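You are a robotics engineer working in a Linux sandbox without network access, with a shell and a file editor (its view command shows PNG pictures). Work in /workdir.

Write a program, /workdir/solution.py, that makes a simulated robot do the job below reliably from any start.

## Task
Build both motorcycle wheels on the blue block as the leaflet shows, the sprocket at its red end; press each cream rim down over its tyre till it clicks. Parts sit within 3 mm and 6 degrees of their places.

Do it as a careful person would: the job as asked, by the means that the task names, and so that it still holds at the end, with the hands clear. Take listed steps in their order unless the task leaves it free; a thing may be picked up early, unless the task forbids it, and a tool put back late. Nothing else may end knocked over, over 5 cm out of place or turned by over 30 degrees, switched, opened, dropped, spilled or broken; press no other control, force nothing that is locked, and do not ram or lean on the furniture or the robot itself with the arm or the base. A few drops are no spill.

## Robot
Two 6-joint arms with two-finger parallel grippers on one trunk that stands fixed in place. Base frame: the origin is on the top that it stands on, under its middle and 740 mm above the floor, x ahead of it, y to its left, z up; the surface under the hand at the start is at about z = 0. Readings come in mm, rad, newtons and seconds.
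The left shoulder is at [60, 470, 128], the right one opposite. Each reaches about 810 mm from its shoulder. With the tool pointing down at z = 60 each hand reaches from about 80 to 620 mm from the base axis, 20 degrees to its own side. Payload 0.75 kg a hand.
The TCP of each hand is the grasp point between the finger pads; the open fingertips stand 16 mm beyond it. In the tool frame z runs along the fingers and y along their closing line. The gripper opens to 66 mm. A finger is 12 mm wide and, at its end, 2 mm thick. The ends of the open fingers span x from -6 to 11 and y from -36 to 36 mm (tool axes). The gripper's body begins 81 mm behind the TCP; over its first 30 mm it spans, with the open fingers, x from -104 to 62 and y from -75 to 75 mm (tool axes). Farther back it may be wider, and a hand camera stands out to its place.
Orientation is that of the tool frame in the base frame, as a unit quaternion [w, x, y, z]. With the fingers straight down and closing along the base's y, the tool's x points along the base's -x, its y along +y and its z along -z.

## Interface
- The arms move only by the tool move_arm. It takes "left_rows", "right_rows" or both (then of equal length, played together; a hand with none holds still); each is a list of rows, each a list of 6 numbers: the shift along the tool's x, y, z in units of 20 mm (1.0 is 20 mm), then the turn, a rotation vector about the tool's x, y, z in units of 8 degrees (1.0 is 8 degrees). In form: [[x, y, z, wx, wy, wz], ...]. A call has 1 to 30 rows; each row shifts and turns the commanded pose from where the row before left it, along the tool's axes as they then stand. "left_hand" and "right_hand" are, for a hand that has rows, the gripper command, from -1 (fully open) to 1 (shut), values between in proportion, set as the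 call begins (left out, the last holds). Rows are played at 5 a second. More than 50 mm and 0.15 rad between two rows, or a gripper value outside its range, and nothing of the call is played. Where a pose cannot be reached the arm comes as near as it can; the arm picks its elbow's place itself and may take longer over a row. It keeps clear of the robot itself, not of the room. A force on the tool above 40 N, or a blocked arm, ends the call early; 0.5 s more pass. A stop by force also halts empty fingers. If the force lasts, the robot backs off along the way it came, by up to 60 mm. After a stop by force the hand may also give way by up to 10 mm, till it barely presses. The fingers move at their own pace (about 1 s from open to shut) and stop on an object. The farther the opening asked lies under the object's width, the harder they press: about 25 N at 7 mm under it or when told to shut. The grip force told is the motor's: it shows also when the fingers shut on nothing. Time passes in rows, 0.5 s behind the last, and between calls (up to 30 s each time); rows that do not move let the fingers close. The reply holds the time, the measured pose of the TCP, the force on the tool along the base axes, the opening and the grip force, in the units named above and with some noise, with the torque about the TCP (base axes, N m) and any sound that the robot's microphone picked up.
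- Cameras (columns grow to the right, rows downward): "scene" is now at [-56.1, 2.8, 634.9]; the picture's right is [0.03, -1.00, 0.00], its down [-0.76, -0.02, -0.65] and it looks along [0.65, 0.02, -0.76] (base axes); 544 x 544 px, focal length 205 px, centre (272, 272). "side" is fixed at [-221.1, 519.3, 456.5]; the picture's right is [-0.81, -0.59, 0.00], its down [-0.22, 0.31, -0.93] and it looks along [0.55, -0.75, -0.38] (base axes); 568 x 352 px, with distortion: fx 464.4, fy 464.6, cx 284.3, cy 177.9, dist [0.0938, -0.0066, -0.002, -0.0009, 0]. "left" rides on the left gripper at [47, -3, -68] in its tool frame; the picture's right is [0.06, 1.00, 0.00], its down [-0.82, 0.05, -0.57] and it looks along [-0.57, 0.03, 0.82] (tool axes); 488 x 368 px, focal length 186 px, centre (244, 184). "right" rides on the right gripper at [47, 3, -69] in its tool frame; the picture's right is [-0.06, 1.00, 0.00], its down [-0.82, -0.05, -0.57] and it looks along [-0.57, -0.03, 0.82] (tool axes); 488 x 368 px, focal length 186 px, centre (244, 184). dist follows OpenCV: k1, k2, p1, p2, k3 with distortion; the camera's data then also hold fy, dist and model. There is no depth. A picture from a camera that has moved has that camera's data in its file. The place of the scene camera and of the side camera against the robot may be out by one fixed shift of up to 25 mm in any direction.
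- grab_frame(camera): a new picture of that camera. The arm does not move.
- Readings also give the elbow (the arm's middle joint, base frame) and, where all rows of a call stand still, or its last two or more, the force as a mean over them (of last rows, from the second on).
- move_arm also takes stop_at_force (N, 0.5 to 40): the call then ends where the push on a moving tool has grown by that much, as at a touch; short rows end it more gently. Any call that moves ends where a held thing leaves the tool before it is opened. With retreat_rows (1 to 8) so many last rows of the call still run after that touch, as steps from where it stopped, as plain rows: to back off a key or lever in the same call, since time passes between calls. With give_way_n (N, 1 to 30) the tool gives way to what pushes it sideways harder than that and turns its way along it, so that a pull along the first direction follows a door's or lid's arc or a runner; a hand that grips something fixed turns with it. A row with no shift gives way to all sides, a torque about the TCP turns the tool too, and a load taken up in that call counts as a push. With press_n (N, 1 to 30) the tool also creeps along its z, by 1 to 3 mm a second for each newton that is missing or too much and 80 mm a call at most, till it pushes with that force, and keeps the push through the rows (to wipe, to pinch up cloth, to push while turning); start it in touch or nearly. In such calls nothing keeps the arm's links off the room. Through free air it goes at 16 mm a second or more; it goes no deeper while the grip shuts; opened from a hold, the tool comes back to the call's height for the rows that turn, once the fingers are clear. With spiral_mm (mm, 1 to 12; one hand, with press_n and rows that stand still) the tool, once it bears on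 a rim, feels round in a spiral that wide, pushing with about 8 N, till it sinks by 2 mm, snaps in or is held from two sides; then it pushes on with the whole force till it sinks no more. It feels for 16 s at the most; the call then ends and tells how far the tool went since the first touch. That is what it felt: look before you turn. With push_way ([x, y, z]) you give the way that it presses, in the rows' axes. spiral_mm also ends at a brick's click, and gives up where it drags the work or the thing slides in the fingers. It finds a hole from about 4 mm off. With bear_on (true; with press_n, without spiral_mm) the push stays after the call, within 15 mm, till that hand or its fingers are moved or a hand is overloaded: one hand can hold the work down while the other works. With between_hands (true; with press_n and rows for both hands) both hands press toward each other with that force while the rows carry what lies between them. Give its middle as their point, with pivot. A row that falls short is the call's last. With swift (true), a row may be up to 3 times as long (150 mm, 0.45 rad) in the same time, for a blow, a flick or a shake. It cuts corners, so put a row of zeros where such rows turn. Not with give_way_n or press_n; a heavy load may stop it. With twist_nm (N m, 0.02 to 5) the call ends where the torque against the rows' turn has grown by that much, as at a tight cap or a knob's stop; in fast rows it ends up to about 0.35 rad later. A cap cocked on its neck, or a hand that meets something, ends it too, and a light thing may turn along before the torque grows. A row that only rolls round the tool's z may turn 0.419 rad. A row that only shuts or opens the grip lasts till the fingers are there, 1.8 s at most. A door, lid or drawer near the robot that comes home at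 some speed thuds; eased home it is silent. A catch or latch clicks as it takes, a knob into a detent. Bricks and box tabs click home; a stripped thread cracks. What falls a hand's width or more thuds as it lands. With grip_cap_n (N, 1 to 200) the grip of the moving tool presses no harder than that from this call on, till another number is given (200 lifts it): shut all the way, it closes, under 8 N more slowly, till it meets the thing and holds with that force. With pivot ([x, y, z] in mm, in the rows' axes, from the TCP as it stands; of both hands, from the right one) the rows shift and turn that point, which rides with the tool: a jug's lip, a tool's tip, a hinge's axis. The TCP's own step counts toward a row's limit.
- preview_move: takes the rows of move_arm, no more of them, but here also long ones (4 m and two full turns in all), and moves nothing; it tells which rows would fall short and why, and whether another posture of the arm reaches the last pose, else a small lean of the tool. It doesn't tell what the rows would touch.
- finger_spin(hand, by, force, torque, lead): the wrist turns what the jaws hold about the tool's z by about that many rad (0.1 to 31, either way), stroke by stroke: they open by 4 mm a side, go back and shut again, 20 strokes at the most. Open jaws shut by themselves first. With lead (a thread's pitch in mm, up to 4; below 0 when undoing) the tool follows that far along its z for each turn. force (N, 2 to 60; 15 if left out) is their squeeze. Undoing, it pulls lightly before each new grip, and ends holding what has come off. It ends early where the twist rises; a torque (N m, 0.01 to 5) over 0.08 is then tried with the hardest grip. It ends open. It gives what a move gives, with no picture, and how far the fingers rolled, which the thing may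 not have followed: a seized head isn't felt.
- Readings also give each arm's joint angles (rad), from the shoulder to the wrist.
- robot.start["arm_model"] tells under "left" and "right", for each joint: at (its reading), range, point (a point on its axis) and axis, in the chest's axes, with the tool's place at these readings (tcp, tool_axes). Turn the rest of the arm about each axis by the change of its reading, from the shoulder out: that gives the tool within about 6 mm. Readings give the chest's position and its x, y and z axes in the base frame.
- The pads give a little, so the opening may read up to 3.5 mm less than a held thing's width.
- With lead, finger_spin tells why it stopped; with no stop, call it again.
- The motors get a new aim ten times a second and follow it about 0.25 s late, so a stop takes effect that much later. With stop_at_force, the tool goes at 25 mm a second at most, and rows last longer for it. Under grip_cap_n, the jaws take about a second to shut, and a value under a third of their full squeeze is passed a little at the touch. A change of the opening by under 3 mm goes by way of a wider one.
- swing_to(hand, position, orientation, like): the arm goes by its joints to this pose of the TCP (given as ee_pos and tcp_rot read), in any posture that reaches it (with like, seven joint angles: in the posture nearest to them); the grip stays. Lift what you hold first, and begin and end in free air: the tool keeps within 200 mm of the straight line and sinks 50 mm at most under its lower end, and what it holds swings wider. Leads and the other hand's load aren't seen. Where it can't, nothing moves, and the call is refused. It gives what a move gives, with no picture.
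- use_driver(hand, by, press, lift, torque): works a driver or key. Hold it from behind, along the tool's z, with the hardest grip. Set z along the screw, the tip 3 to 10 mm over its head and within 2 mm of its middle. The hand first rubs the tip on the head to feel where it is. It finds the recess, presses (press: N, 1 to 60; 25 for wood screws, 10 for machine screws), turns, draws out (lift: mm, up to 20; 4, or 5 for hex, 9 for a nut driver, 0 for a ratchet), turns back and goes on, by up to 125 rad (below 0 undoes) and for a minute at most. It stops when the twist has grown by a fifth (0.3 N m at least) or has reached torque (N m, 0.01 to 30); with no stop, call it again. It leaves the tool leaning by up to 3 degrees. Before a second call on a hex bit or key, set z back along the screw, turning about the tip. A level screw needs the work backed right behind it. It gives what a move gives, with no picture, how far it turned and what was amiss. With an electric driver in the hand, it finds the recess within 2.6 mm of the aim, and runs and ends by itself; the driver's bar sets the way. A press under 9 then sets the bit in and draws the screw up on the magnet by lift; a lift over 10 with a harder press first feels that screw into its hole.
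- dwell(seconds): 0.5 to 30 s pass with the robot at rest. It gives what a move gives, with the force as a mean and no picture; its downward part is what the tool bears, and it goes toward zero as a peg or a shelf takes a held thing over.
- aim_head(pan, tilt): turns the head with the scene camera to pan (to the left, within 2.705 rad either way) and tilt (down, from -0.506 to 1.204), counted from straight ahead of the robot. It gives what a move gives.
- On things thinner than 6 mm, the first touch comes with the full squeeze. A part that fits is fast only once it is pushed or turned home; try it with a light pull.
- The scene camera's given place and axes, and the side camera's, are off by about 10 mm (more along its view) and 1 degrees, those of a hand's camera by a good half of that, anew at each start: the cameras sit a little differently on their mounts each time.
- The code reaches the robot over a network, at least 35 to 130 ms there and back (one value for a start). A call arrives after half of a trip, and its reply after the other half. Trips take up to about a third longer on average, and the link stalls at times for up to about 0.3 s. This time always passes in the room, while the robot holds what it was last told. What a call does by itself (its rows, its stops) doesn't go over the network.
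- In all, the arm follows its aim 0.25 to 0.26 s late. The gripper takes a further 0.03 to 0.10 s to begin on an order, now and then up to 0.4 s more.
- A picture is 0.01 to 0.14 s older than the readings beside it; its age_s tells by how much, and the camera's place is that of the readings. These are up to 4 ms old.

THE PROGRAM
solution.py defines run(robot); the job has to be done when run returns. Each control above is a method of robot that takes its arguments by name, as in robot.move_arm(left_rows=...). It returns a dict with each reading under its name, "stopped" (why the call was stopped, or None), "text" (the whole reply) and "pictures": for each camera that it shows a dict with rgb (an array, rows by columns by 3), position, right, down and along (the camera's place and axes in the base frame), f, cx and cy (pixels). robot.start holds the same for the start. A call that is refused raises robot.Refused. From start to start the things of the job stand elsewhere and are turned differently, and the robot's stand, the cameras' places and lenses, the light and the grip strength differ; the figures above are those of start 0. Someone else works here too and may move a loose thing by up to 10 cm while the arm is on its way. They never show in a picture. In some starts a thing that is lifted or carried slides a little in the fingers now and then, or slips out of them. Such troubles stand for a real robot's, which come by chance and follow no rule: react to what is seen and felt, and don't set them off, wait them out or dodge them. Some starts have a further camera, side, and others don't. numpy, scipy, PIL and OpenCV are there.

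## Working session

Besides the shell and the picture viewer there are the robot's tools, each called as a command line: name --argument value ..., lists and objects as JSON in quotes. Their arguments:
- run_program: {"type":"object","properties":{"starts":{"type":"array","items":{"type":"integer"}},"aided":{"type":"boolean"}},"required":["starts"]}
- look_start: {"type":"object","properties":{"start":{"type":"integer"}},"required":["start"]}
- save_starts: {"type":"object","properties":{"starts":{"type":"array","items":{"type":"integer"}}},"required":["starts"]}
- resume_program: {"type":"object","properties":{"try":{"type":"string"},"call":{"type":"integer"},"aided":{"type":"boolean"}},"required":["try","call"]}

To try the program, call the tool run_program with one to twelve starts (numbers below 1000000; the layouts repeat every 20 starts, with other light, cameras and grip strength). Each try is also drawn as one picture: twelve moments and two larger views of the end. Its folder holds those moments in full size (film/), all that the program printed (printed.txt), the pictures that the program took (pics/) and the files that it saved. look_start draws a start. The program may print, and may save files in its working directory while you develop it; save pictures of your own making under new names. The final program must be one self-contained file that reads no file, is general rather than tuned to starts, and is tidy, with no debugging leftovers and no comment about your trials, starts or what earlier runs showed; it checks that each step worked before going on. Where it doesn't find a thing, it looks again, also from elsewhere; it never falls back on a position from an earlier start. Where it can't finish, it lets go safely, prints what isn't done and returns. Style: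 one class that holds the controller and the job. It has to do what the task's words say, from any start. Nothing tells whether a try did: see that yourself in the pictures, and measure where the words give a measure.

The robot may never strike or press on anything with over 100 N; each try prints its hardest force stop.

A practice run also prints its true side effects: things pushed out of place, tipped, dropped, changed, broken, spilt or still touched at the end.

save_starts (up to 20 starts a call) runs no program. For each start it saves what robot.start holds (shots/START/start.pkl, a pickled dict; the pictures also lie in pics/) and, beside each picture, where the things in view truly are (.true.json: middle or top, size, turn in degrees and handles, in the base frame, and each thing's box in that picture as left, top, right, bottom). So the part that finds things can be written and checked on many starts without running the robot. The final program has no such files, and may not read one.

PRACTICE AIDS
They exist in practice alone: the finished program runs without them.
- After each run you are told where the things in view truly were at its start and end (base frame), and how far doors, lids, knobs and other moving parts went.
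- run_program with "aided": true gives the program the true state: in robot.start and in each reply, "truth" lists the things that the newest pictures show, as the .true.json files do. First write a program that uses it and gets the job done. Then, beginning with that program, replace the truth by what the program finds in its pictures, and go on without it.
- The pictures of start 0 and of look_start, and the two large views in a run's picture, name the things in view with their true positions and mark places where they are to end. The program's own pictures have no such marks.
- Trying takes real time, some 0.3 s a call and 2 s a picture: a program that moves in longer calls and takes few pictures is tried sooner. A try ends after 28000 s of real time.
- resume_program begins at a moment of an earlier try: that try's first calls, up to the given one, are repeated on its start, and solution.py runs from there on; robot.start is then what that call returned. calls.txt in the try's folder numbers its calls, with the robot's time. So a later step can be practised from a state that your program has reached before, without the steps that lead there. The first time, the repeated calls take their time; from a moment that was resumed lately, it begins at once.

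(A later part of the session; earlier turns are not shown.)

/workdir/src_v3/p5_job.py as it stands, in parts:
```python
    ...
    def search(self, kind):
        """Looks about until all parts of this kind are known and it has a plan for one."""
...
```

```bash
cd /workdir && python3 - <<'EOF'
import re,glob,collections,numpy as np
D=collections.defaultdict(list); H=collections.defaultdict(list)
for f in sorted(glob.glob('runs/02[01]*/trace.txt')):
    kind=None; last=None
    for l in open(f):
        m=re.search(r'pick (left|right) (\w+)\[',l)
        if m: kind=m[2]
        m=re.search(r'lower n=\d+ (\S+)',l)
        if m: last=float(m[1])
        if 'push_home True' in l: H[kind].append(last)
        m=re.search(r'is_seated (\w+) \[(.*)\] (\S+) (\S+)',l)
        if m: D[kind].append([np.linalg.norm([float(x) for x in m[2].split()]),float(m[3]),float(m[4])])
np.set_printoptions(precision=2,suppress=True,linewidth=200)
for k,v in D.items():
    v=np.array(v); print(k,len(v),'off',np.sort(v[:,0])[-4:],'tilt',np.sort(v[:,1])[-8:],'score',np.sort(v[:,2])[:6],'left',np.sort(H[k])[[0,len(H[k])//2,-3,-2,-1]])
EOF
sed -n '/c32[0-9] /,/c345 /p' runs/021_start16/trace.txt | cut -c1-170; sed -n '/c344 /,/c356 /p' runs/021_start11/trace.txt | cut -c1-170
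```

```text
drum 15 off [0.58 0.75 0.78 0.82] tilt [1.32 1.45 1.65 1.82 2.   2.09 2.09 3.44] score [0.79 0.82 0.84 0.84 0.84 0.86] left [0.47 0.9  1.27 1.3  1.36]
sprocket 15 off [0.62 0.67 0.76 0.84] tilt [0.86 1.19 1.5  1.56 1.6  1.6  2.54 3.54] score [0.69 0.72 0.73 0.73 0.75 0.77] left [0.58 1.19 1.43 1.55 1.65]
core 32 off [0.64 0.71 2.44 2.91] tilt [0.55 0.63 0.78 1.   1.07 1.42 1.76 3.92] score [0.2  0.23 0.81 0.9  0.9  0.91] left [0.39 0.95 1.68 1.72 2.15]
tyre 33 off [0.95 0.97 0.99 1.05] tilt [2.66 2.71 2.72 2.95 3.02 4.05 4.79 5.44] score [0.36 0.4  0.71 0.76 0.77 0.77] left [-0.21  0.28  0.6   0.75  0.76]
rim 29 off [0.58 0.6  0.61 0.73] tilt [0.35 0.43 0.44 0.54 0.71 1.08 3.73 4.43] score [0.66 0.72 0.96 0.97 0.98 0.98] left [0.2  0.57 0.74 0.75 0.83]
 468.1 c321  v55    sight_part True [ -29.96 -247.48    4.71] tilt 11.3 5
 470.5 c323  v55    settle n=1 True miss [ 0.06  0.08 -0.1 ] z 21.87
 472.5 c326  v56    sight_part True [ -29.94 -247.5     4.7 ] tilt 11.25 5
 484.7 c338  v56    settle n=12 False miss [-1.76 -0.99 -2.89] z 10.33
 484.7 c338  v56  -> pick False
 484.7 c338  v56  recover right
 494.7 c345  v58  -> recover False
 474.9 c344  v56    is_seated False [-0.18 -0.32  0.01] 5.44 0.85
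 480.2 c347  v57    is_seated True [-0.27 -0.27 -0.05] 1.46 0.88
 480.2 c347  v57  -> mount True
 480.2 c347  v57  plan_job ('right', 'rim', 'rear', 0.0) ri(-2,209,17) ri(6,-250,6)
 480.2 c347  v57  pick right rim[   6.12 -249.55    6.03] tilt 1
 489.7 c352  v59    sight_part False [   6.04 -249.62   -0.2 ] tilt 0.28 4
 489.7 c352  v59  -> pick False
 489.7 c352  v59  recover right
 499.5 c359  v61  -> recover False
 499.5 c359  v61  plan_job ('right', 'rim', 'rear', 0.3) ri(-2,209,17) ri(89,-260,6)
 499.5 c359  v61  pick right rim[  88.96 -259.61    6.32] tilt 0
 507.4 c364  v63    sight_part True [  89.25 -259.57   -0.05] tilt 0.14 4
 510.4 c366  v63    settle n=1 True miss [ 0.31 -0.    0.34] z 18.01
 512.5 c369  v64    sight_part True [  89.25 -259.55   -0.03] tilt 0.19 5
 514.7 c371  v64    settle n=2 True miss [0.5  0.24 0.44] z 9.33
 519.1 c374  v65  -> pick True
 519.1 c374  v65  mount right rear
 528.0 c378  v65    carry True [[88, -260, 52], [102, -46, 47], [102, -45, 78], [31, -45, 81]]
 528.0 c379  v66    check_load sc 0.96 blk 1 held [-0.27 -0.23 10.35] [0.59 0.54] w 11.1 block [0.58 0.07] 0.05
 531.6 c382  v66    settle n=2 True miss [0.06 0.49 1.03] z 58.47
 531.6 c383  v67    check_load sc 1.00 blk 1 held [-0.22 -0.19 10.29] [0.59 0.51] w 11.1 block [0.54 0.06] 0.05
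 538.0 c389  v67    settle n=6 True miss [-0.27  0.41  0.04] z 58.96
 541.0 c392  v67    lower n=3 -0.48 miss [0.15 0.09 0.48] z 52.52
 543.1 c394  v67    !! None {'heard': 'snap'}
 547.1 c398  v67    lower n=6 0.57 miss [-0.1  -0.28 -0.57] z 48.77
 547.1 c398  v67    push_home True
 547.1 c398  v67    thread True
 547.1 c398  v67    press right
 548.1 c399  v67    -> press True
 556.5 c404  v68    is_seated True [-0.07  0.05 -0.07] 0.13 0.99
 556.5 c404  v68  -> mount True
 556.5 c404  v68  plan_job ('left', 'rim', 'front', 10.5) ri(-2,209,17)
 556.5 c404  v68  pick left rim[ -1.82 208.63  17.16] tilt 0
 569.0 c410  v70    sight_part True [ -1.8  208.7   11.14] tilt 0.21 5
 578.0 c418  v70    settle n=7 True miss [-0.73  0.53 -1.13] z 30.66
 580.1 c421  v71    sight_part True [ -1.82 208.71  11.17] tilt 0.2 5
 581.3 c422  v71    settle n=1 True miss [-0.28  0.22 -0.59] z 21.56
 585.9 c425  v72  -> pick True
 585.9 c425  v72  mount left front
 585.9 c425  v72  -> mount False
 585.9 c425  v72  recover left
 585.9 c425  v72    put_down left
 590.6 c427  v72      carry True [[-3, 209, 52], [-109, 72, 47]]
 590.6 c428  v73      check_load sc 0.99 blk 1 held [ 0.1  -0.11  9.99] [1.08 1.05] w 11.0 block [0.51 0.07] 0.06
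 599.4 c436  v73      lower n=7 1.18 miss [ 0.05  0.57 -1.18] z 11.18
 607.3 c441  v74    -> put_down True
 607.3 c441  v74  -> recover False
 607.3 c441  v74  plan_job ('right', 'rim', 'front', 1.1) ri(-110,69,17)
 607.3 c441  v74  pick right rim[-110.26   69.42   16.73] tilt 0
 622.9 c448  v76    sight_part True [-110.3    69.49   11.06] tilt 0.33 3
 628.8 c453  v76    settle n=4 True miss [ 0.15  0.05 -0.67] z 30.13
 630.8 c456  v77    sight_part True [-110.32   69.49   11.05] tilt 0.27 4
 633.1 c458  v77    settle n=2 True miss [-0.35  0.43  0.46] z 20.39
 637.7 c461  v78  -> pick True
 637.7 c461  v78  mount right front
 644.8 c465  v78    carry True [[-111, 68, 50], [-41, 44, 54], [-41, 45, 78], [29, 45, 80]]
 644.8 c466  v79    check_load sc 0.98 blk 1 held [ 0.   -0.17 10.25] [0.93 0.61] w 11.0 block [0.43 0.07] 0.05
 649.2 c470  v79    settle n=3 True miss [-0.51 -0.21  0.11] z 59.39
 649.2 c471  v80    check_load sc 0.97 blk 1 held [ 0.03 -0.13 10.22] [1.06 0.4 ] w 11.0 block [0.42 0.08] 0.04
 652.4 c474  v80    settle n=3 True miss [ 0.2  -0.38 -0.31] z 59.31
 655.4 c477  v80    lower n=3 0.54 miss [-0.2  -0.13 -0.54] z 53.54
 658.4 c480  v80    !! None {'heard': 'snap'}
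 662.4 c484  v80    lower n=7 0.62 miss [ 0.06 -0.73 -0.62] z 48.82
 662.4 c484  v80    push_home True
 662.4 c484  v80    thread True
 662.4 c484  v80    press right
 663.5 c485  v80    -> press True
 672.5 c490  v81    is_seated True [ 0.06  0.6  -0.03] 0.24 0.99
 672.5 c490  v81  -> mount True
```

```bash
cd /workdir && ls && wc -l src/*.py
```

```text
__pycache__
a1.py
a10.py
a11.py
a12.py
a13.py
a2.py
a3.py
a4.py
a5.py
a6.py
a7.py
a8.py
a9.py
ana1.pkl
ana1.py
ana2.py
ana3.py
build.py
cfg.json
collect1.py
dev.py
ds.py
ed.py
fing.py
fing2.py
fits.pkl
geo.py
geo2.pkl
geo2.py
good_v3.py
lib.py
mem.log
mont.py
ov.py
pics
plot.py
runs
shots
show.py
solution.py
src
src_v1
src_v2
src_v3
start0
t1.py
t10.py
t11.py
t12.py
t13.py
t14.py
t15.py
t16.py
t17.py
t18.py
t19.py
t2.py
t20.py
t21.py
t22.py
t23.py
t3.py
t4.py
t5.py
t6.py
t7.py
t8.py
t9.py
tr.sh
trk.py
v
vis0.py
wheel.py
   50 src/p1_head.py
  397 src/p2_geom.py
  269 src/p3_parts.py
   43 src/p3b_room.py
  357 src/p4_ctrl.py
  515 src/p5_job.py
 1631 total
```

```bash
cd /workdir && cat src/p1_head.py src/p2_geom.py
```

```text
"""Builds two motorcycle wheels on the pins of the blue block.

Lengths are in mm and poses are 4 x 4 matrices. The job is laid out in the board frame: its
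origin is on the table under the middle of the green board, x away from the robot, y to the left.
The printed grid of the board tells where a hand camera truly is; the fingers and the parts are
measured against that camera by fitting their edges.
"""
from functools import cache
from itertools import permutations
from types import SimpleNamespace as Record

import cv2
import numpy as np
from scipy import ndimage
from scipy.spatial.transform import Rotation

UP = np.array([0.0, 0.0, 1.0])

# The board, what is fixed on it, and the block (in its own frame, which has the table's height).
MAT_Z = 11.0
BOARD_HALF = (130.0, 220.0)
RAILS = ((-37, -170), (-7, -170), (59, -164), (89, -164))
RAIL_HALF, HOLDER_Z, STUD_Z = (3.0, 33.0), 18.0, 24.0
PEGS = ((-90, -108, 6), (-90, 116, 6), (-12, 166, 9), (70, 160, 9), (-72, -30, 9), (-72, 38, 9))
BLOCK_AT, BLOCK_HALF, BLOCK_FOOT, BLOCK_Z = (30.0, 0.0), (35.3, 87.4), 13.0, 29.2
STRIPE_Y = (-85.0, -78.9)
PINS = {"front": 44.0, "rear": -44.0}
PIN_Z = 57.0

# The robot. Joint values are listed from the waist to the wrist.
HANDS = {"left": 1, "right": -1}
JOINTS = [0, 1, 3, 4, 5, 6]
PLAY = np.array([2.8, 20.0, 6.5, 2.3, 3.2, 2.5]) * 1e-3     # half of the friction's dead band
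SCATTER = np.array([0.8, 1.2, 2.0, 2.2, 2.7, 2.5]) * 1e-3   # of the place where a joint comes to rest
STIFFNESS = np.array([100, 110, 230, 30, 40, 10]) * 1e3     # N mm / rad
OPEN = 66.0
TIP = np.array([2.8, 0.0, 16.6])                            # between the fingertips, tool frame
TRAVEL_Z = 85.0                                             # of the empty fingertips
CARRY_Z = 42.0                                              # of a held part's underside

# For each part: the width that is gripped, the opening before that, and the fingertips' height on it.
GRIPS = {"drum": (23.4, 35, 2.8), "sprocket": (19.8, 31, 3.8), "core": (42, 53, 4.0),
         "tyre": (62, OPEN, 2.8), "rim": (12.5, 23, 9.8)}
# The parts in the leaflet's order, each with the height of its underside when it is home.
SEATS = {"drum": BLOCK_Z, "sprocket": BLOCK_Z, "core": 38.2, "tyre": 40.2, "rim": 49.2}
WHEELS = {"front": ("drum", "core", "tyre", "rim"), "rear": ("sprocket", "core", "tyre", "rim")}
ATTEMPTS = 12  # for one step
# Where the left hand looks from, first and if that was not enough; the right one mirrors it.
SURVEY = ((-20, 160), (80, 160), (-125, 160))
WIDE_SURVEY = ((-70, 60), (40, 60), (110, 240), (90, 350), (0, 280), (-30, 380), (-110, 280), (-170, 120))

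# ---------------------------------------------------------------------------------- geometry

def rot(vector):
    return cv2.Rodrigues(np.array(vector, float))[0]


def rotvec(matrix):
    return Rotation.from_matrix(matrix).as_rotvec()


def make_pose(position=(0, 0, 0), rotation=np.eye(3)):
    pose = np.eye(4)
    pose[:3, :3], pose[:3, 3] = rotation, position
    return pose


def level_pose(x, y, heading):
    return make_pose([x, y, 0], rot([0, 0, heading]))


def inverse(pose):
    return make_pose(-pose[:3, 3] @ pose[:3, :3], pose[:3, :3].T)


def apply(pose, points):
    return np.asarray(points, float) @ pose[:3, :3].T + pose[:3, 3]


def shifted(pose, shift):
    return make_pose(pose[:3, 3] + shift, pose[:3, :3])


def difference(pose, other):
    """The shift and the turn that lead from other to pose."""
    return np.r_[pose[:3, 3] - other[:3, 3], rotvec(pose[:3, :3] @ other[:3, :3].T)]


def unit(vectors):
    return vectors / (np.linalg.norm(vectors, axis=-1, keepdims=True) + 1e-12)


def turn_onto(start, end):
    """The shortest rotation that takes one unit vector to another."""
    axis = np.cross(start, end)
    return rot(unit(axis) * np.arctan2(np.linalg.norm(axis), start @ end))


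def tilt_of(pose):
    """Degrees between the pose's z axis and the vertical."""
    return np.degrees(np.arccos(min(1.0, abs(pose[2, 2]))))


def pointing_down(yaw):
    """A tool rotation with the fingers down and the camera looking toward that heading."""
    return rot([0, 0, yaw]) @ np.diag([-1.0, 1.0, -1.0])


def tool_at(tip, rotation):
    return make_pose(np.asarray(tip, float) - rotation @ TIP, rotation)


def carrying(rotation, held, place):
    """The tool's pose, turned about as given, that has the held part level and at the place."""
    rotation = turn_onto(rotation @ held[:3, 2], UP) @ rotation
    return make_pose(place - rotation @ held[:3, 3], rotation)


def rows_between(pose, other):
    """The rows of move_arm that lead from one pose of the tool to the other."""
    step = inverse(pose) @ other
    shift, turn = step[:3, 3], rotvec(step[:3, :3])
    count = int(max(np.linalg.norm(shift) / 48, np.linalg.norm(turn) / 0.14)) + 1
    return [(np.r_[shift @ rot(turn * i / count) / 20, np.degrees(turn) / 8] / count).tolist() for i in range(count)]


def forward(chain, angles):
    """The tool's pose and its Jacobian (shift, then turn) at these joint angles."""
    link, axes, points = np.eye(4), [], []
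    for axis, point, angle in zip(chain.axes, chain.points, angles - chain.zero):
        axes.append(link[:3, :3] @ axis)
        points.append(apply(link, point))
        turn = rot(axis * angle)
        link = link @ make_pose(point - turn @ point, turn)
    tool = link @ chain.tool
    return tool, np.vstack([np.cross(axes, tool[:3, 3] - np.array(points)).T, np.transpose(axes)])


def backward(chain, pose, angles):
    """The joint angles nearest to the given ones that reach the pose, or None."""
    scale = np.array([1, 1, 1, 200, 200, 200])
    for _ in range(25):
        tool, jacobian = forward(chain, angles)
        error, jacobian = difference(pose, tool) * scale, jacobian * scale[:, None]
        if np.abs(error).max() < 0.005:
            return angles
        step = np.linalg.solve(jacobian.T @ jacobian + np.eye(6), jacobian.T @ error)
        angles = angles + step * min(1.0, 0.5 / np.abs(step).max())
    return None


# ---------------------------------------------------------------------------------- pictures

def make_view(picture, camera, mat_colour=None):
    """A picture with its camera's pose and its colours measured against those of the mat."""
    rgb = picture["rgb"].astype(np.float32)
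    logs = np.log(cv2.GaussianBlur(rgb, (0, 0), 0.7) + 6)
    tones = np.dstack([logs[..., 1] - logs[..., 0], logs[..., 2] - logs[..., 1], logs[..., 1]])
    green = (tones[..., 0] - tones[..., 1] > 0.45) & (tones[..., 0] > 0.2) & (logs[..., 1] > 3.6)
    if green.sum() > 4000 or (mat_colour is None and green.sum() > 200):
        mat_colour = np.median(tones[green], axis=0)
    if mat_colour is None:
        mat_colour = np.array([0.55, -0.25, 4.6], np.float32)
    cyan, blue, light = np.moveaxis(tones - mat_colour, 2, 0)
    masks = {"mat": (np.abs(cyan) < 0.27) & (np.abs(blue) < 0.17) & (light > -1.3),
             "blue": (blue > 0.28) & (cyan > -0.5) & (light > -1.3),
             "red": (cyan < -1.0) & (blue > 0.1),
             "wood": (cyan < -0.4) & (cyan > -1.0) & (blue < 0.05) & (light > -1.1)}
    masks["block"] = masks["blue"] | masks["red"]
    masks["part"] = (np.clip((blue - 0.04 * light + 0.03) / 0.09, 0, 1) * np.clip((-0.17 - cyan) / 0.14, 0, 1)
                     * (cyan > -0.7) * np.clip((0.38 - blue) / 0.08, 0, 1))
    masks["ground"], masks["any"] = 1 - masks["part"], np.ones_like(light)
    return Record(rgb=rgb, grey=np.log(rgb @ np.float32([0.5, 1, 0.5]) + 12), camera=camera,
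                  focal=picture["f"], centre=np.array([picture["cx"], picture["cy"]]),
                  cyan=cyan, blue=blue, light=light, mat_colour=mat_colour,
                  masks={name: mask.astype(np.float32) for name, mask in masks.items()},
                  free=np.ones(rgb.shape[:2], np.float32))


def given_camera(picture):
    axes = np.transpose([picture["right"], picture["down"], picture["along"]])
    return make_pose(picture["position"], Rotation.from_matrix(axes).as_matrix())


def project(view, points):
    local = (points - view.camera[:3, 3]) @ view.camera[:3, :3]
    return local[..., :2] / np.maximum(local[..., 2:], 1.0) * view.focal + view.centre


def pixel_rates(view, points):
    """How the picture of each point moves with it: pixels per mm, n x 2 x 3."""
    axes = view.camera[:3, :3]
    local = (points - view.camera[:3, 3]) @ axes
    depth = np.maximum(local[:, 2:], 1.0)
    rows = [axes[:, i] - local[:, i:i + 1] / depth * axes[:, 2] for i in (0, 1)]
    return np.stack(rows, 1) * (view.focal / depth)[:, :, None]


def sample(image, pixels):
    """The image between its pixels; zero outside of it."""
    shape = pixels.shape[:-1]
    flat = np.zeros((int(np.prod(shape)) // 1024 * 1024 + 1024, 2), np.float32)
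    flat[:np.prod(shape)] = pixels.reshape(-1, 2) - 0.5
    values = cv2.remap(image, flat.reshape(-1, 1024, 2), None, cv2.INTER_LINEAR)
    return values.reshape(len(flat), -1)[:np.prod(shape)].reshape(shape + image.shape[2:])


def plane_points(xs, ys, z):
    return np.stack(np.broadcast_arrays(xs[:, None], ys[None, :], float(z)), -1)


def picture_edges(view, pose, points, tangents, outward):
    """Model edges in the picture: pixels, outward normals and pixels per mm across them."""
    world = apply(pose, points)
    rates, pixels = pixel_rates(view, world), project(view, world)
    along = unit(np.einsum("nij,nj->ni", rates, np.broadcast_to(tangents, points.shape) @ pose[:3, :3].T))
    normals = np.c_[along[:, 1], -along[:, 0]]
    across = np.einsum("ni,nij,nj->n", normals, rates, np.broadcast_to(outward, points.shape) @ pose[:3, :3].T)
    height, width = view.grey.shape
    seen = ((pixels > 3) & (pixels < [width - 3, height - 3])).all(1) & (sample(view.free, pixels) > 0.9)
    seen &= (world - view.camera[:3, 3]) @ view.camera[:3, 2] > 20
    return Record(points=points[seen], pixels=pixels[seen], scale=np.abs(across[seen]), seen=seen,
                  normals=(normals * np.where(across < 0, -1, 1)[:, None])[seen])


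def across_edges(edges, offsets):
    return edges.pixels[:, None] + offsets[None, :, None] * edges.normals[:, None]


def peaks(score, allowed):
    """For each row: the place (between columns) and height of its best allowed peak."""
    left, middle, right = score[:, :-2], score[:, 1:-1], score[:, 2:]
    worth = np.where((middle >= left) & (middle >= right), middle * allowed[..., 1:-1], 0)
    rows, best = np.arange(len(score)), worth.argmax(1)
    left, middle, right = left[rows, best], middle[rows, best], right[rows, best]
    fraction = 0.5 * (left - right) / np.minimum(left - 2 * middle + right, -1e-9)
    return best + 1 + np.clip(fraction, -0.5, 0.5), worth[rows, best]


def matches(edges, offsets, good, noise):
    """Rows of: model point, normal, the pixel where the edge was found, its noise in pixels."""
    found = edges.pixels + offsets[:, None] * edges.normals
    return np.c_[edges.points, edges.normals, found, np.broadcast_to(noise, offsets.shape)][good]


def find_steps(view, edges, inside, outside, reach, noise):
    """Looks across the edges for a sharp change from one kind of pixel to another."""
    offsets = np.arange(-reach - 3, reach + 3.1, 0.5)
    pixels = across_edges(edges, offsets)
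    slope = ndimage.gaussian_filter1d(sample(view.rgb, pixels), 1.5, axis=1, order=1)
    slope = np.linalg.norm(slope, axis=2)[:, 5:-5]
    inner, outer = sample(inside, pixels), sample(outside, pixels) * sample(view.free, pixels)
    fits = (inner[:, :-10] + inner[:, 2:-8]) * (outer[:, 10:] + outer[:, 8:-2]) / 4
    offsets = offsets[5:-5]
    prefer = fits * (1 - 0.4 * np.abs(offsets) / (reach + 1)) * (fits > 0.3) * (slope > 1.2)
    place, worth = peaks(slope, prefer / np.sqrt(slope + 1e-6))
    return matches(edges, offsets[0] + place * 0.5, worth > 0, noise)


def fit_pose(views, expected, pivot, spread, stages, start=None):
    """Fits a thing's pose to its edges in the views.

    Each stage is (finder, reach in pixels). spread is how far the pose may be from the expected
    one, as a shift of the pivot and a turn about it: a covariance or six standard deviations.
    """
    prior = np.linalg.inv(spread if np.ndim(spread) == 2 else np.diag(np.square(spread)))
    lever = make_pose(apply(inverse(expected), pivot))
    pose = expected if start is None else start
    for finder, reach in stages:
        found = [finder(view, pose, reach) for view in views]
        noise = np.vstack(found)[:, 7]
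        for _ in range(3):
            about, errors, rows = pose @ lever, [], []
            for view, edges in zip(views, found):
                world, normals = apply(pose, edges[:, :3]), edges[:, 3:5]
                pull = np.einsum("ni,nij->nj", normals, pixel_rates(view, world))
                errors.append(((edges[:, 5:7] - project(view, world)) * normals).sum(1))
                rows.append(np.c_[pull, np.cross(world - about[:3, 3], pull)])
            errors, rows = np.concatenate(errors), np.vstack(rows)
            weights = 1 / (1 + (errors / np.maximum(0.5 * reach, noise)) ** 2) ** 2 / noise ** 2
            information = rows.T @ (rows * weights[:, None])
            step = np.linalg.solve(information + prior, rows.T @ (weights * errors)
                                   + prior @ difference(expected @ lever, about))
            pose = make_pose(about[:3, 3] + step[:3], rot(step[3:]) @ about[:3, :3]) @ inverse(lever)
    return Record(pose=pose, information=information, errors=errors, noise=noise)


# ---------------------------------------------------------------------------------- the board

def box_sides(half, z, step):
    """Points, tangent and outward direction for the four sides of a level rectangle."""
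    for axis in (0, 1):
        for sign in (1, -1):
            outward, tangent = np.eye(3)[axis] * sign, np.eye(3)[1 - axis]
            along = np.arange(4 - half[1 - axis], half[1 - axis] - 3, step)
            yield outward * half[axis] + UP * z + along[:, None] * tangent, tangent, outward


def find_block_edges(view, pose, reach):
    """The block's outline against the mat, and both edges of its red stripe."""
    masks, found, noise = view.masks, [], max(1.0, reach / 2)
    eye = apply(inverse(pose), view.camera[:3, 3])
    for points, tangent, outward in box_sides(BLOCK_HALF, BLOCK_Z, 3):
        slant = (eye - points[0]) @ outward / eye[2]
        if 0 < slant < 0.2 or (slant < -0.5 and outward[1] < 0):
            continue
        if slant > 0:
            points[:, 2] = BLOCK_FOOT
        edges = picture_edges(view, pose, points, tangent, outward)
        found.append(find_steps(view, edges, masks["block"], masks["mat"], reach, noise))
    points = plane_points(np.arange(-30, 31, 2.0), np.array(STRIPE_Y[1:]), BLOCK_Z)[:, 0]
    edges = picture_edges(view, pose, points, [1, 0, 0], [0, 1, 0])
    if (edges.scale > 0.7).any():
        found.append(find_steps(view, edges, masks["red"], masks["blue"], reach, noise))
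    return np.vstack(found)


def covers_block(view, pose):
    """Whether the view has no mat where a block of that pose would be."""
    pixels = project(view, apply(pose, plane_points(np.linspace(-31, 31, 9), np.linspace(-83, 83, 21), BLOCK_Z)))
    return sample(view.masks["mat"] * view.free, pixels).sum() <= 0.04 * sample(view.free, pixels).sum() + 1


def find_mat_edges(view, pose, reach):
    return np.vstack([find_steps(view, picture_edges(view, pose, *side), view.masks["mat"],
                                 view.masks["wood"], reach, max(3.0, reach / 2))
                      for side in box_sides(BOARD_HALF, MAT_Z, 6)])


def find_grid_lines(view, pose, reach):
    """The pale lines that cross the mat every 10 mm."""
    found, offsets = [], np.arange(-12, 13) * 0.5
    for axis in (0, 1):
        ticks = [np.arange(-half + margin, half - margin + 1, 10.0)
                 for half, margin in zip(BOARD_HALF, (10, 15) if axis == 0 else (15, 10))]
        points, tangent = plane_points(*ticks, MAT_Z).reshape(-1, 3), np.eye(3)[1 - axis]
        edges = picture_edges(view, pose, points, tangent, np.eye(3)[axis])
        stretch = edges.points[:, None] + np.linspace(-3, 3, 5)[:, None] * tangent
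        pixels = project(view, apply(pose, stretch))[:, :, None] + offsets[:, None] * edges.normals[:, None, None]
        on_mat = sample(view.masks["mat"], pixels).mean((1, 2)) > 0.95
        grey = ndimage.gaussian_filter1d(sample(view.grey, pixels).mean(1), 1.2, axis=1)
        ridge = grey[:, 4:-4] - 0.5 * (grey[:, :-8] + grey[:, 8:])
        place, height = peaks(ridge, np.abs(offsets[4:-4]) <= np.minimum(reach, 4.5 * edges.scale)[:, None])
        found.append(matches(edges, offsets[4] + place * 0.5, on_mat & (height > 0.008) & (edges.scale > 0.65), 0.6))
    return np.vstack(found)


def mat_fits(view, pose):
    """Whether the mat ends where it should; its grid alone would fit every 10 mm."""
    for points, _, outward in box_sides(BOARD_HALF, MAT_Z, 6):
        for colour, beyond in (("mat", 6), ("wood", -6)):
            pixels = project(view, apply(pose, points + outward * beyond))
            near = np.linalg.norm(points - view.camera[:3, 3], axis=1) < 2.2 * view.camera[2, 3]
            wrong = sample(view.masks[colour], pixels)[near & (sample(view.free, pixels) > 0.9)]
            if len(wrong) > 12 and wrong.mean() > 0.7:
                return False
    return True


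def fit_board(view, block, spread, lost):
    """Fits the board to a view whose camera may be off by the spread, or far off if it is lost. None if it won't fit."""
    def find_outlines(view, pose, reach):
        edges = find_block_edges(view, pose @ block, reach)
        edges[:, :3], edges[:, 7] = apply(block, edges[:, :3]), np.maximum(edges[:, 7], 3)
        return np.vstack([find_mat_edges(view, pose, reach), edges])

    def find_all(view, pose, reach):
        return np.vstack([find_mat_edges(view, pose, 4), find_grid_lines(view, pose, reach)])

    def fit_from(start, finder, reaches):
        return fit_pose([view], np.eye(4), view.camera[:3, 3], spread, [(finder, reach) for reach in reaches], start)

    def starts():
        if not lost:
            yield np.eye(4)
        rough = fit_from(None, find_outlines, (40, 30, 20, 12, 7, 4) if lost else (16, 8, 4)).pose
        for shift in [np.zeros(3), *np.eye(3) * 7, *np.eye(3) * -7][:7 if lost else 1]:
            yield shifted(rough, shift)

    best = (0.9 if lost else 0.8, None)
    for start in starts():
        fit = fit_from(start, find_all, (3.5, 3.5, 2.5, 1.5, 1.5) if lost else (3.5, 2.5, 1.5, 1.5))
        on_line = np.abs(fit.errors[fit.noise < 1]) < 0.5
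        if on_line.sum() > 40 and on_line.mean() > best[0] and mat_fits(view, fit.pose):
            best = (on_line.mean(), fit)
        if best[0] > 0.93:
            break
    return best[1]


def locate_box(view, colour, half, z, turns):
    """x, y and heading of a level rectangle of that colour, or None. It is tried at the turns (degrees)."""
    step = 4.0
    xs, ys, near = np.arange(-400, 800, step), np.arange(-700, 700, step), np.arange(-70, 71) * step
    grid = plane_points(xs, ys, z)
    pixels = project(view, grid)
    seen = sample(view.free, pixels) * (unit(view.camera[:3, 3] - grid)[..., 2] > 0.3)
    evidence = seen * (sample(view.masks[colour], pixels) - 0.3)
    best = (0.2, None)
    for heading in np.radians(turns):
        beyond = (np.abs(plane_points(near, near, 0) @ rot([0, 0, heading]))[..., :2] - half).max(-1)
        shape = ((beyond < 0) * 2.0 - (beyond < half[0] / 4)) / (beyond < 0).sum()
        score = cv2.filter2D(evidence, -1, shape, borderType=cv2.BORDER_CONSTANT)
        i, j = np.unravel_index(score.argmax(), score.shape)
        if score[i, j] > best[0]:
            best = (score[i, j], np.array([xs[i], ys[j], heading]))
    return best[1]


# ---------------------------------------------------------------------------------- the fingers

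def finger_corners(opening, side, back):
    """The four corners of a finger's section that far behind its tip, in the tool frame."""
    near = np.array([7.49, 0.0, 16.8]) + back * np.array([0.196, 0.0, -1.0])
    far = np.array([-1.84, -0.16, 16.5]) + back * np.array([-0.372, 0.105, -1.0])
    thick = np.array([0.0, 2.5 + 0.45 * back, 0.0])
    return (np.array([near + thick, near, far, far + thick]) + [0, opening / 2, 0]) * [1, side, 1]


def fit_fingers(view, level):
    """Fits the open fingers to what is darker than the level. Gives their pose and the edges that agree."""
    dark = ((view.light < level) & ((view.light < -0.7) | (view.cyan < -0.4))).astype(np.float32)

    def finder(view, pose, reach):
        found = []
        for side in (1, -1):
            tip, root = finger_corners(OPEN, side, 0), finger_corners(OPEN, side, 25)
            for start, end, outward, count in ((tip[0], root[0], [1, 0, 0], 14), (tip[1], tip[2], [0, -side, 0], 5),
                                               (tip[2], root[2], [-1, -side, 0], 14)):
                points = start + np.linspace(0.2, 0.8 if count == 5 else 1, count)[:, None] * (end - start)
                edges = picture_edges(view, pose, points, end - start, outward)
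                found.append(find_steps(view, edges, dark, 1 - dark, reach, max(0.5, reach / 4)))
        return np.vstack(found)

    fit = fit_pose([view], np.eye(4), view.camera[:3, 3], [5] * 3 + [0.006] * 3,
                   [(finder, reach) for reach in (30, 20, 10, 5, 3, 2, 2)])
    return fit.pose, (np.abs(fit.errors) < 0.7).sum()


def mask_fingers(view, tool, opening):
    """Marks what the fingers hide as not free."""
    for side in (1, -1):
        corners = np.vstack([finger_corners(opening, side, back) for back in (0, 75)])
        hull = cv2.convexHull(np.round(project(view, apply(tool, corners)) - 0.5).astype(np.int32))
        cv2.fillConvexPoly(view.free, hull, 0)
    view.free = cv2.erode(view.free, np.ones((3, 3), np.uint8))
```

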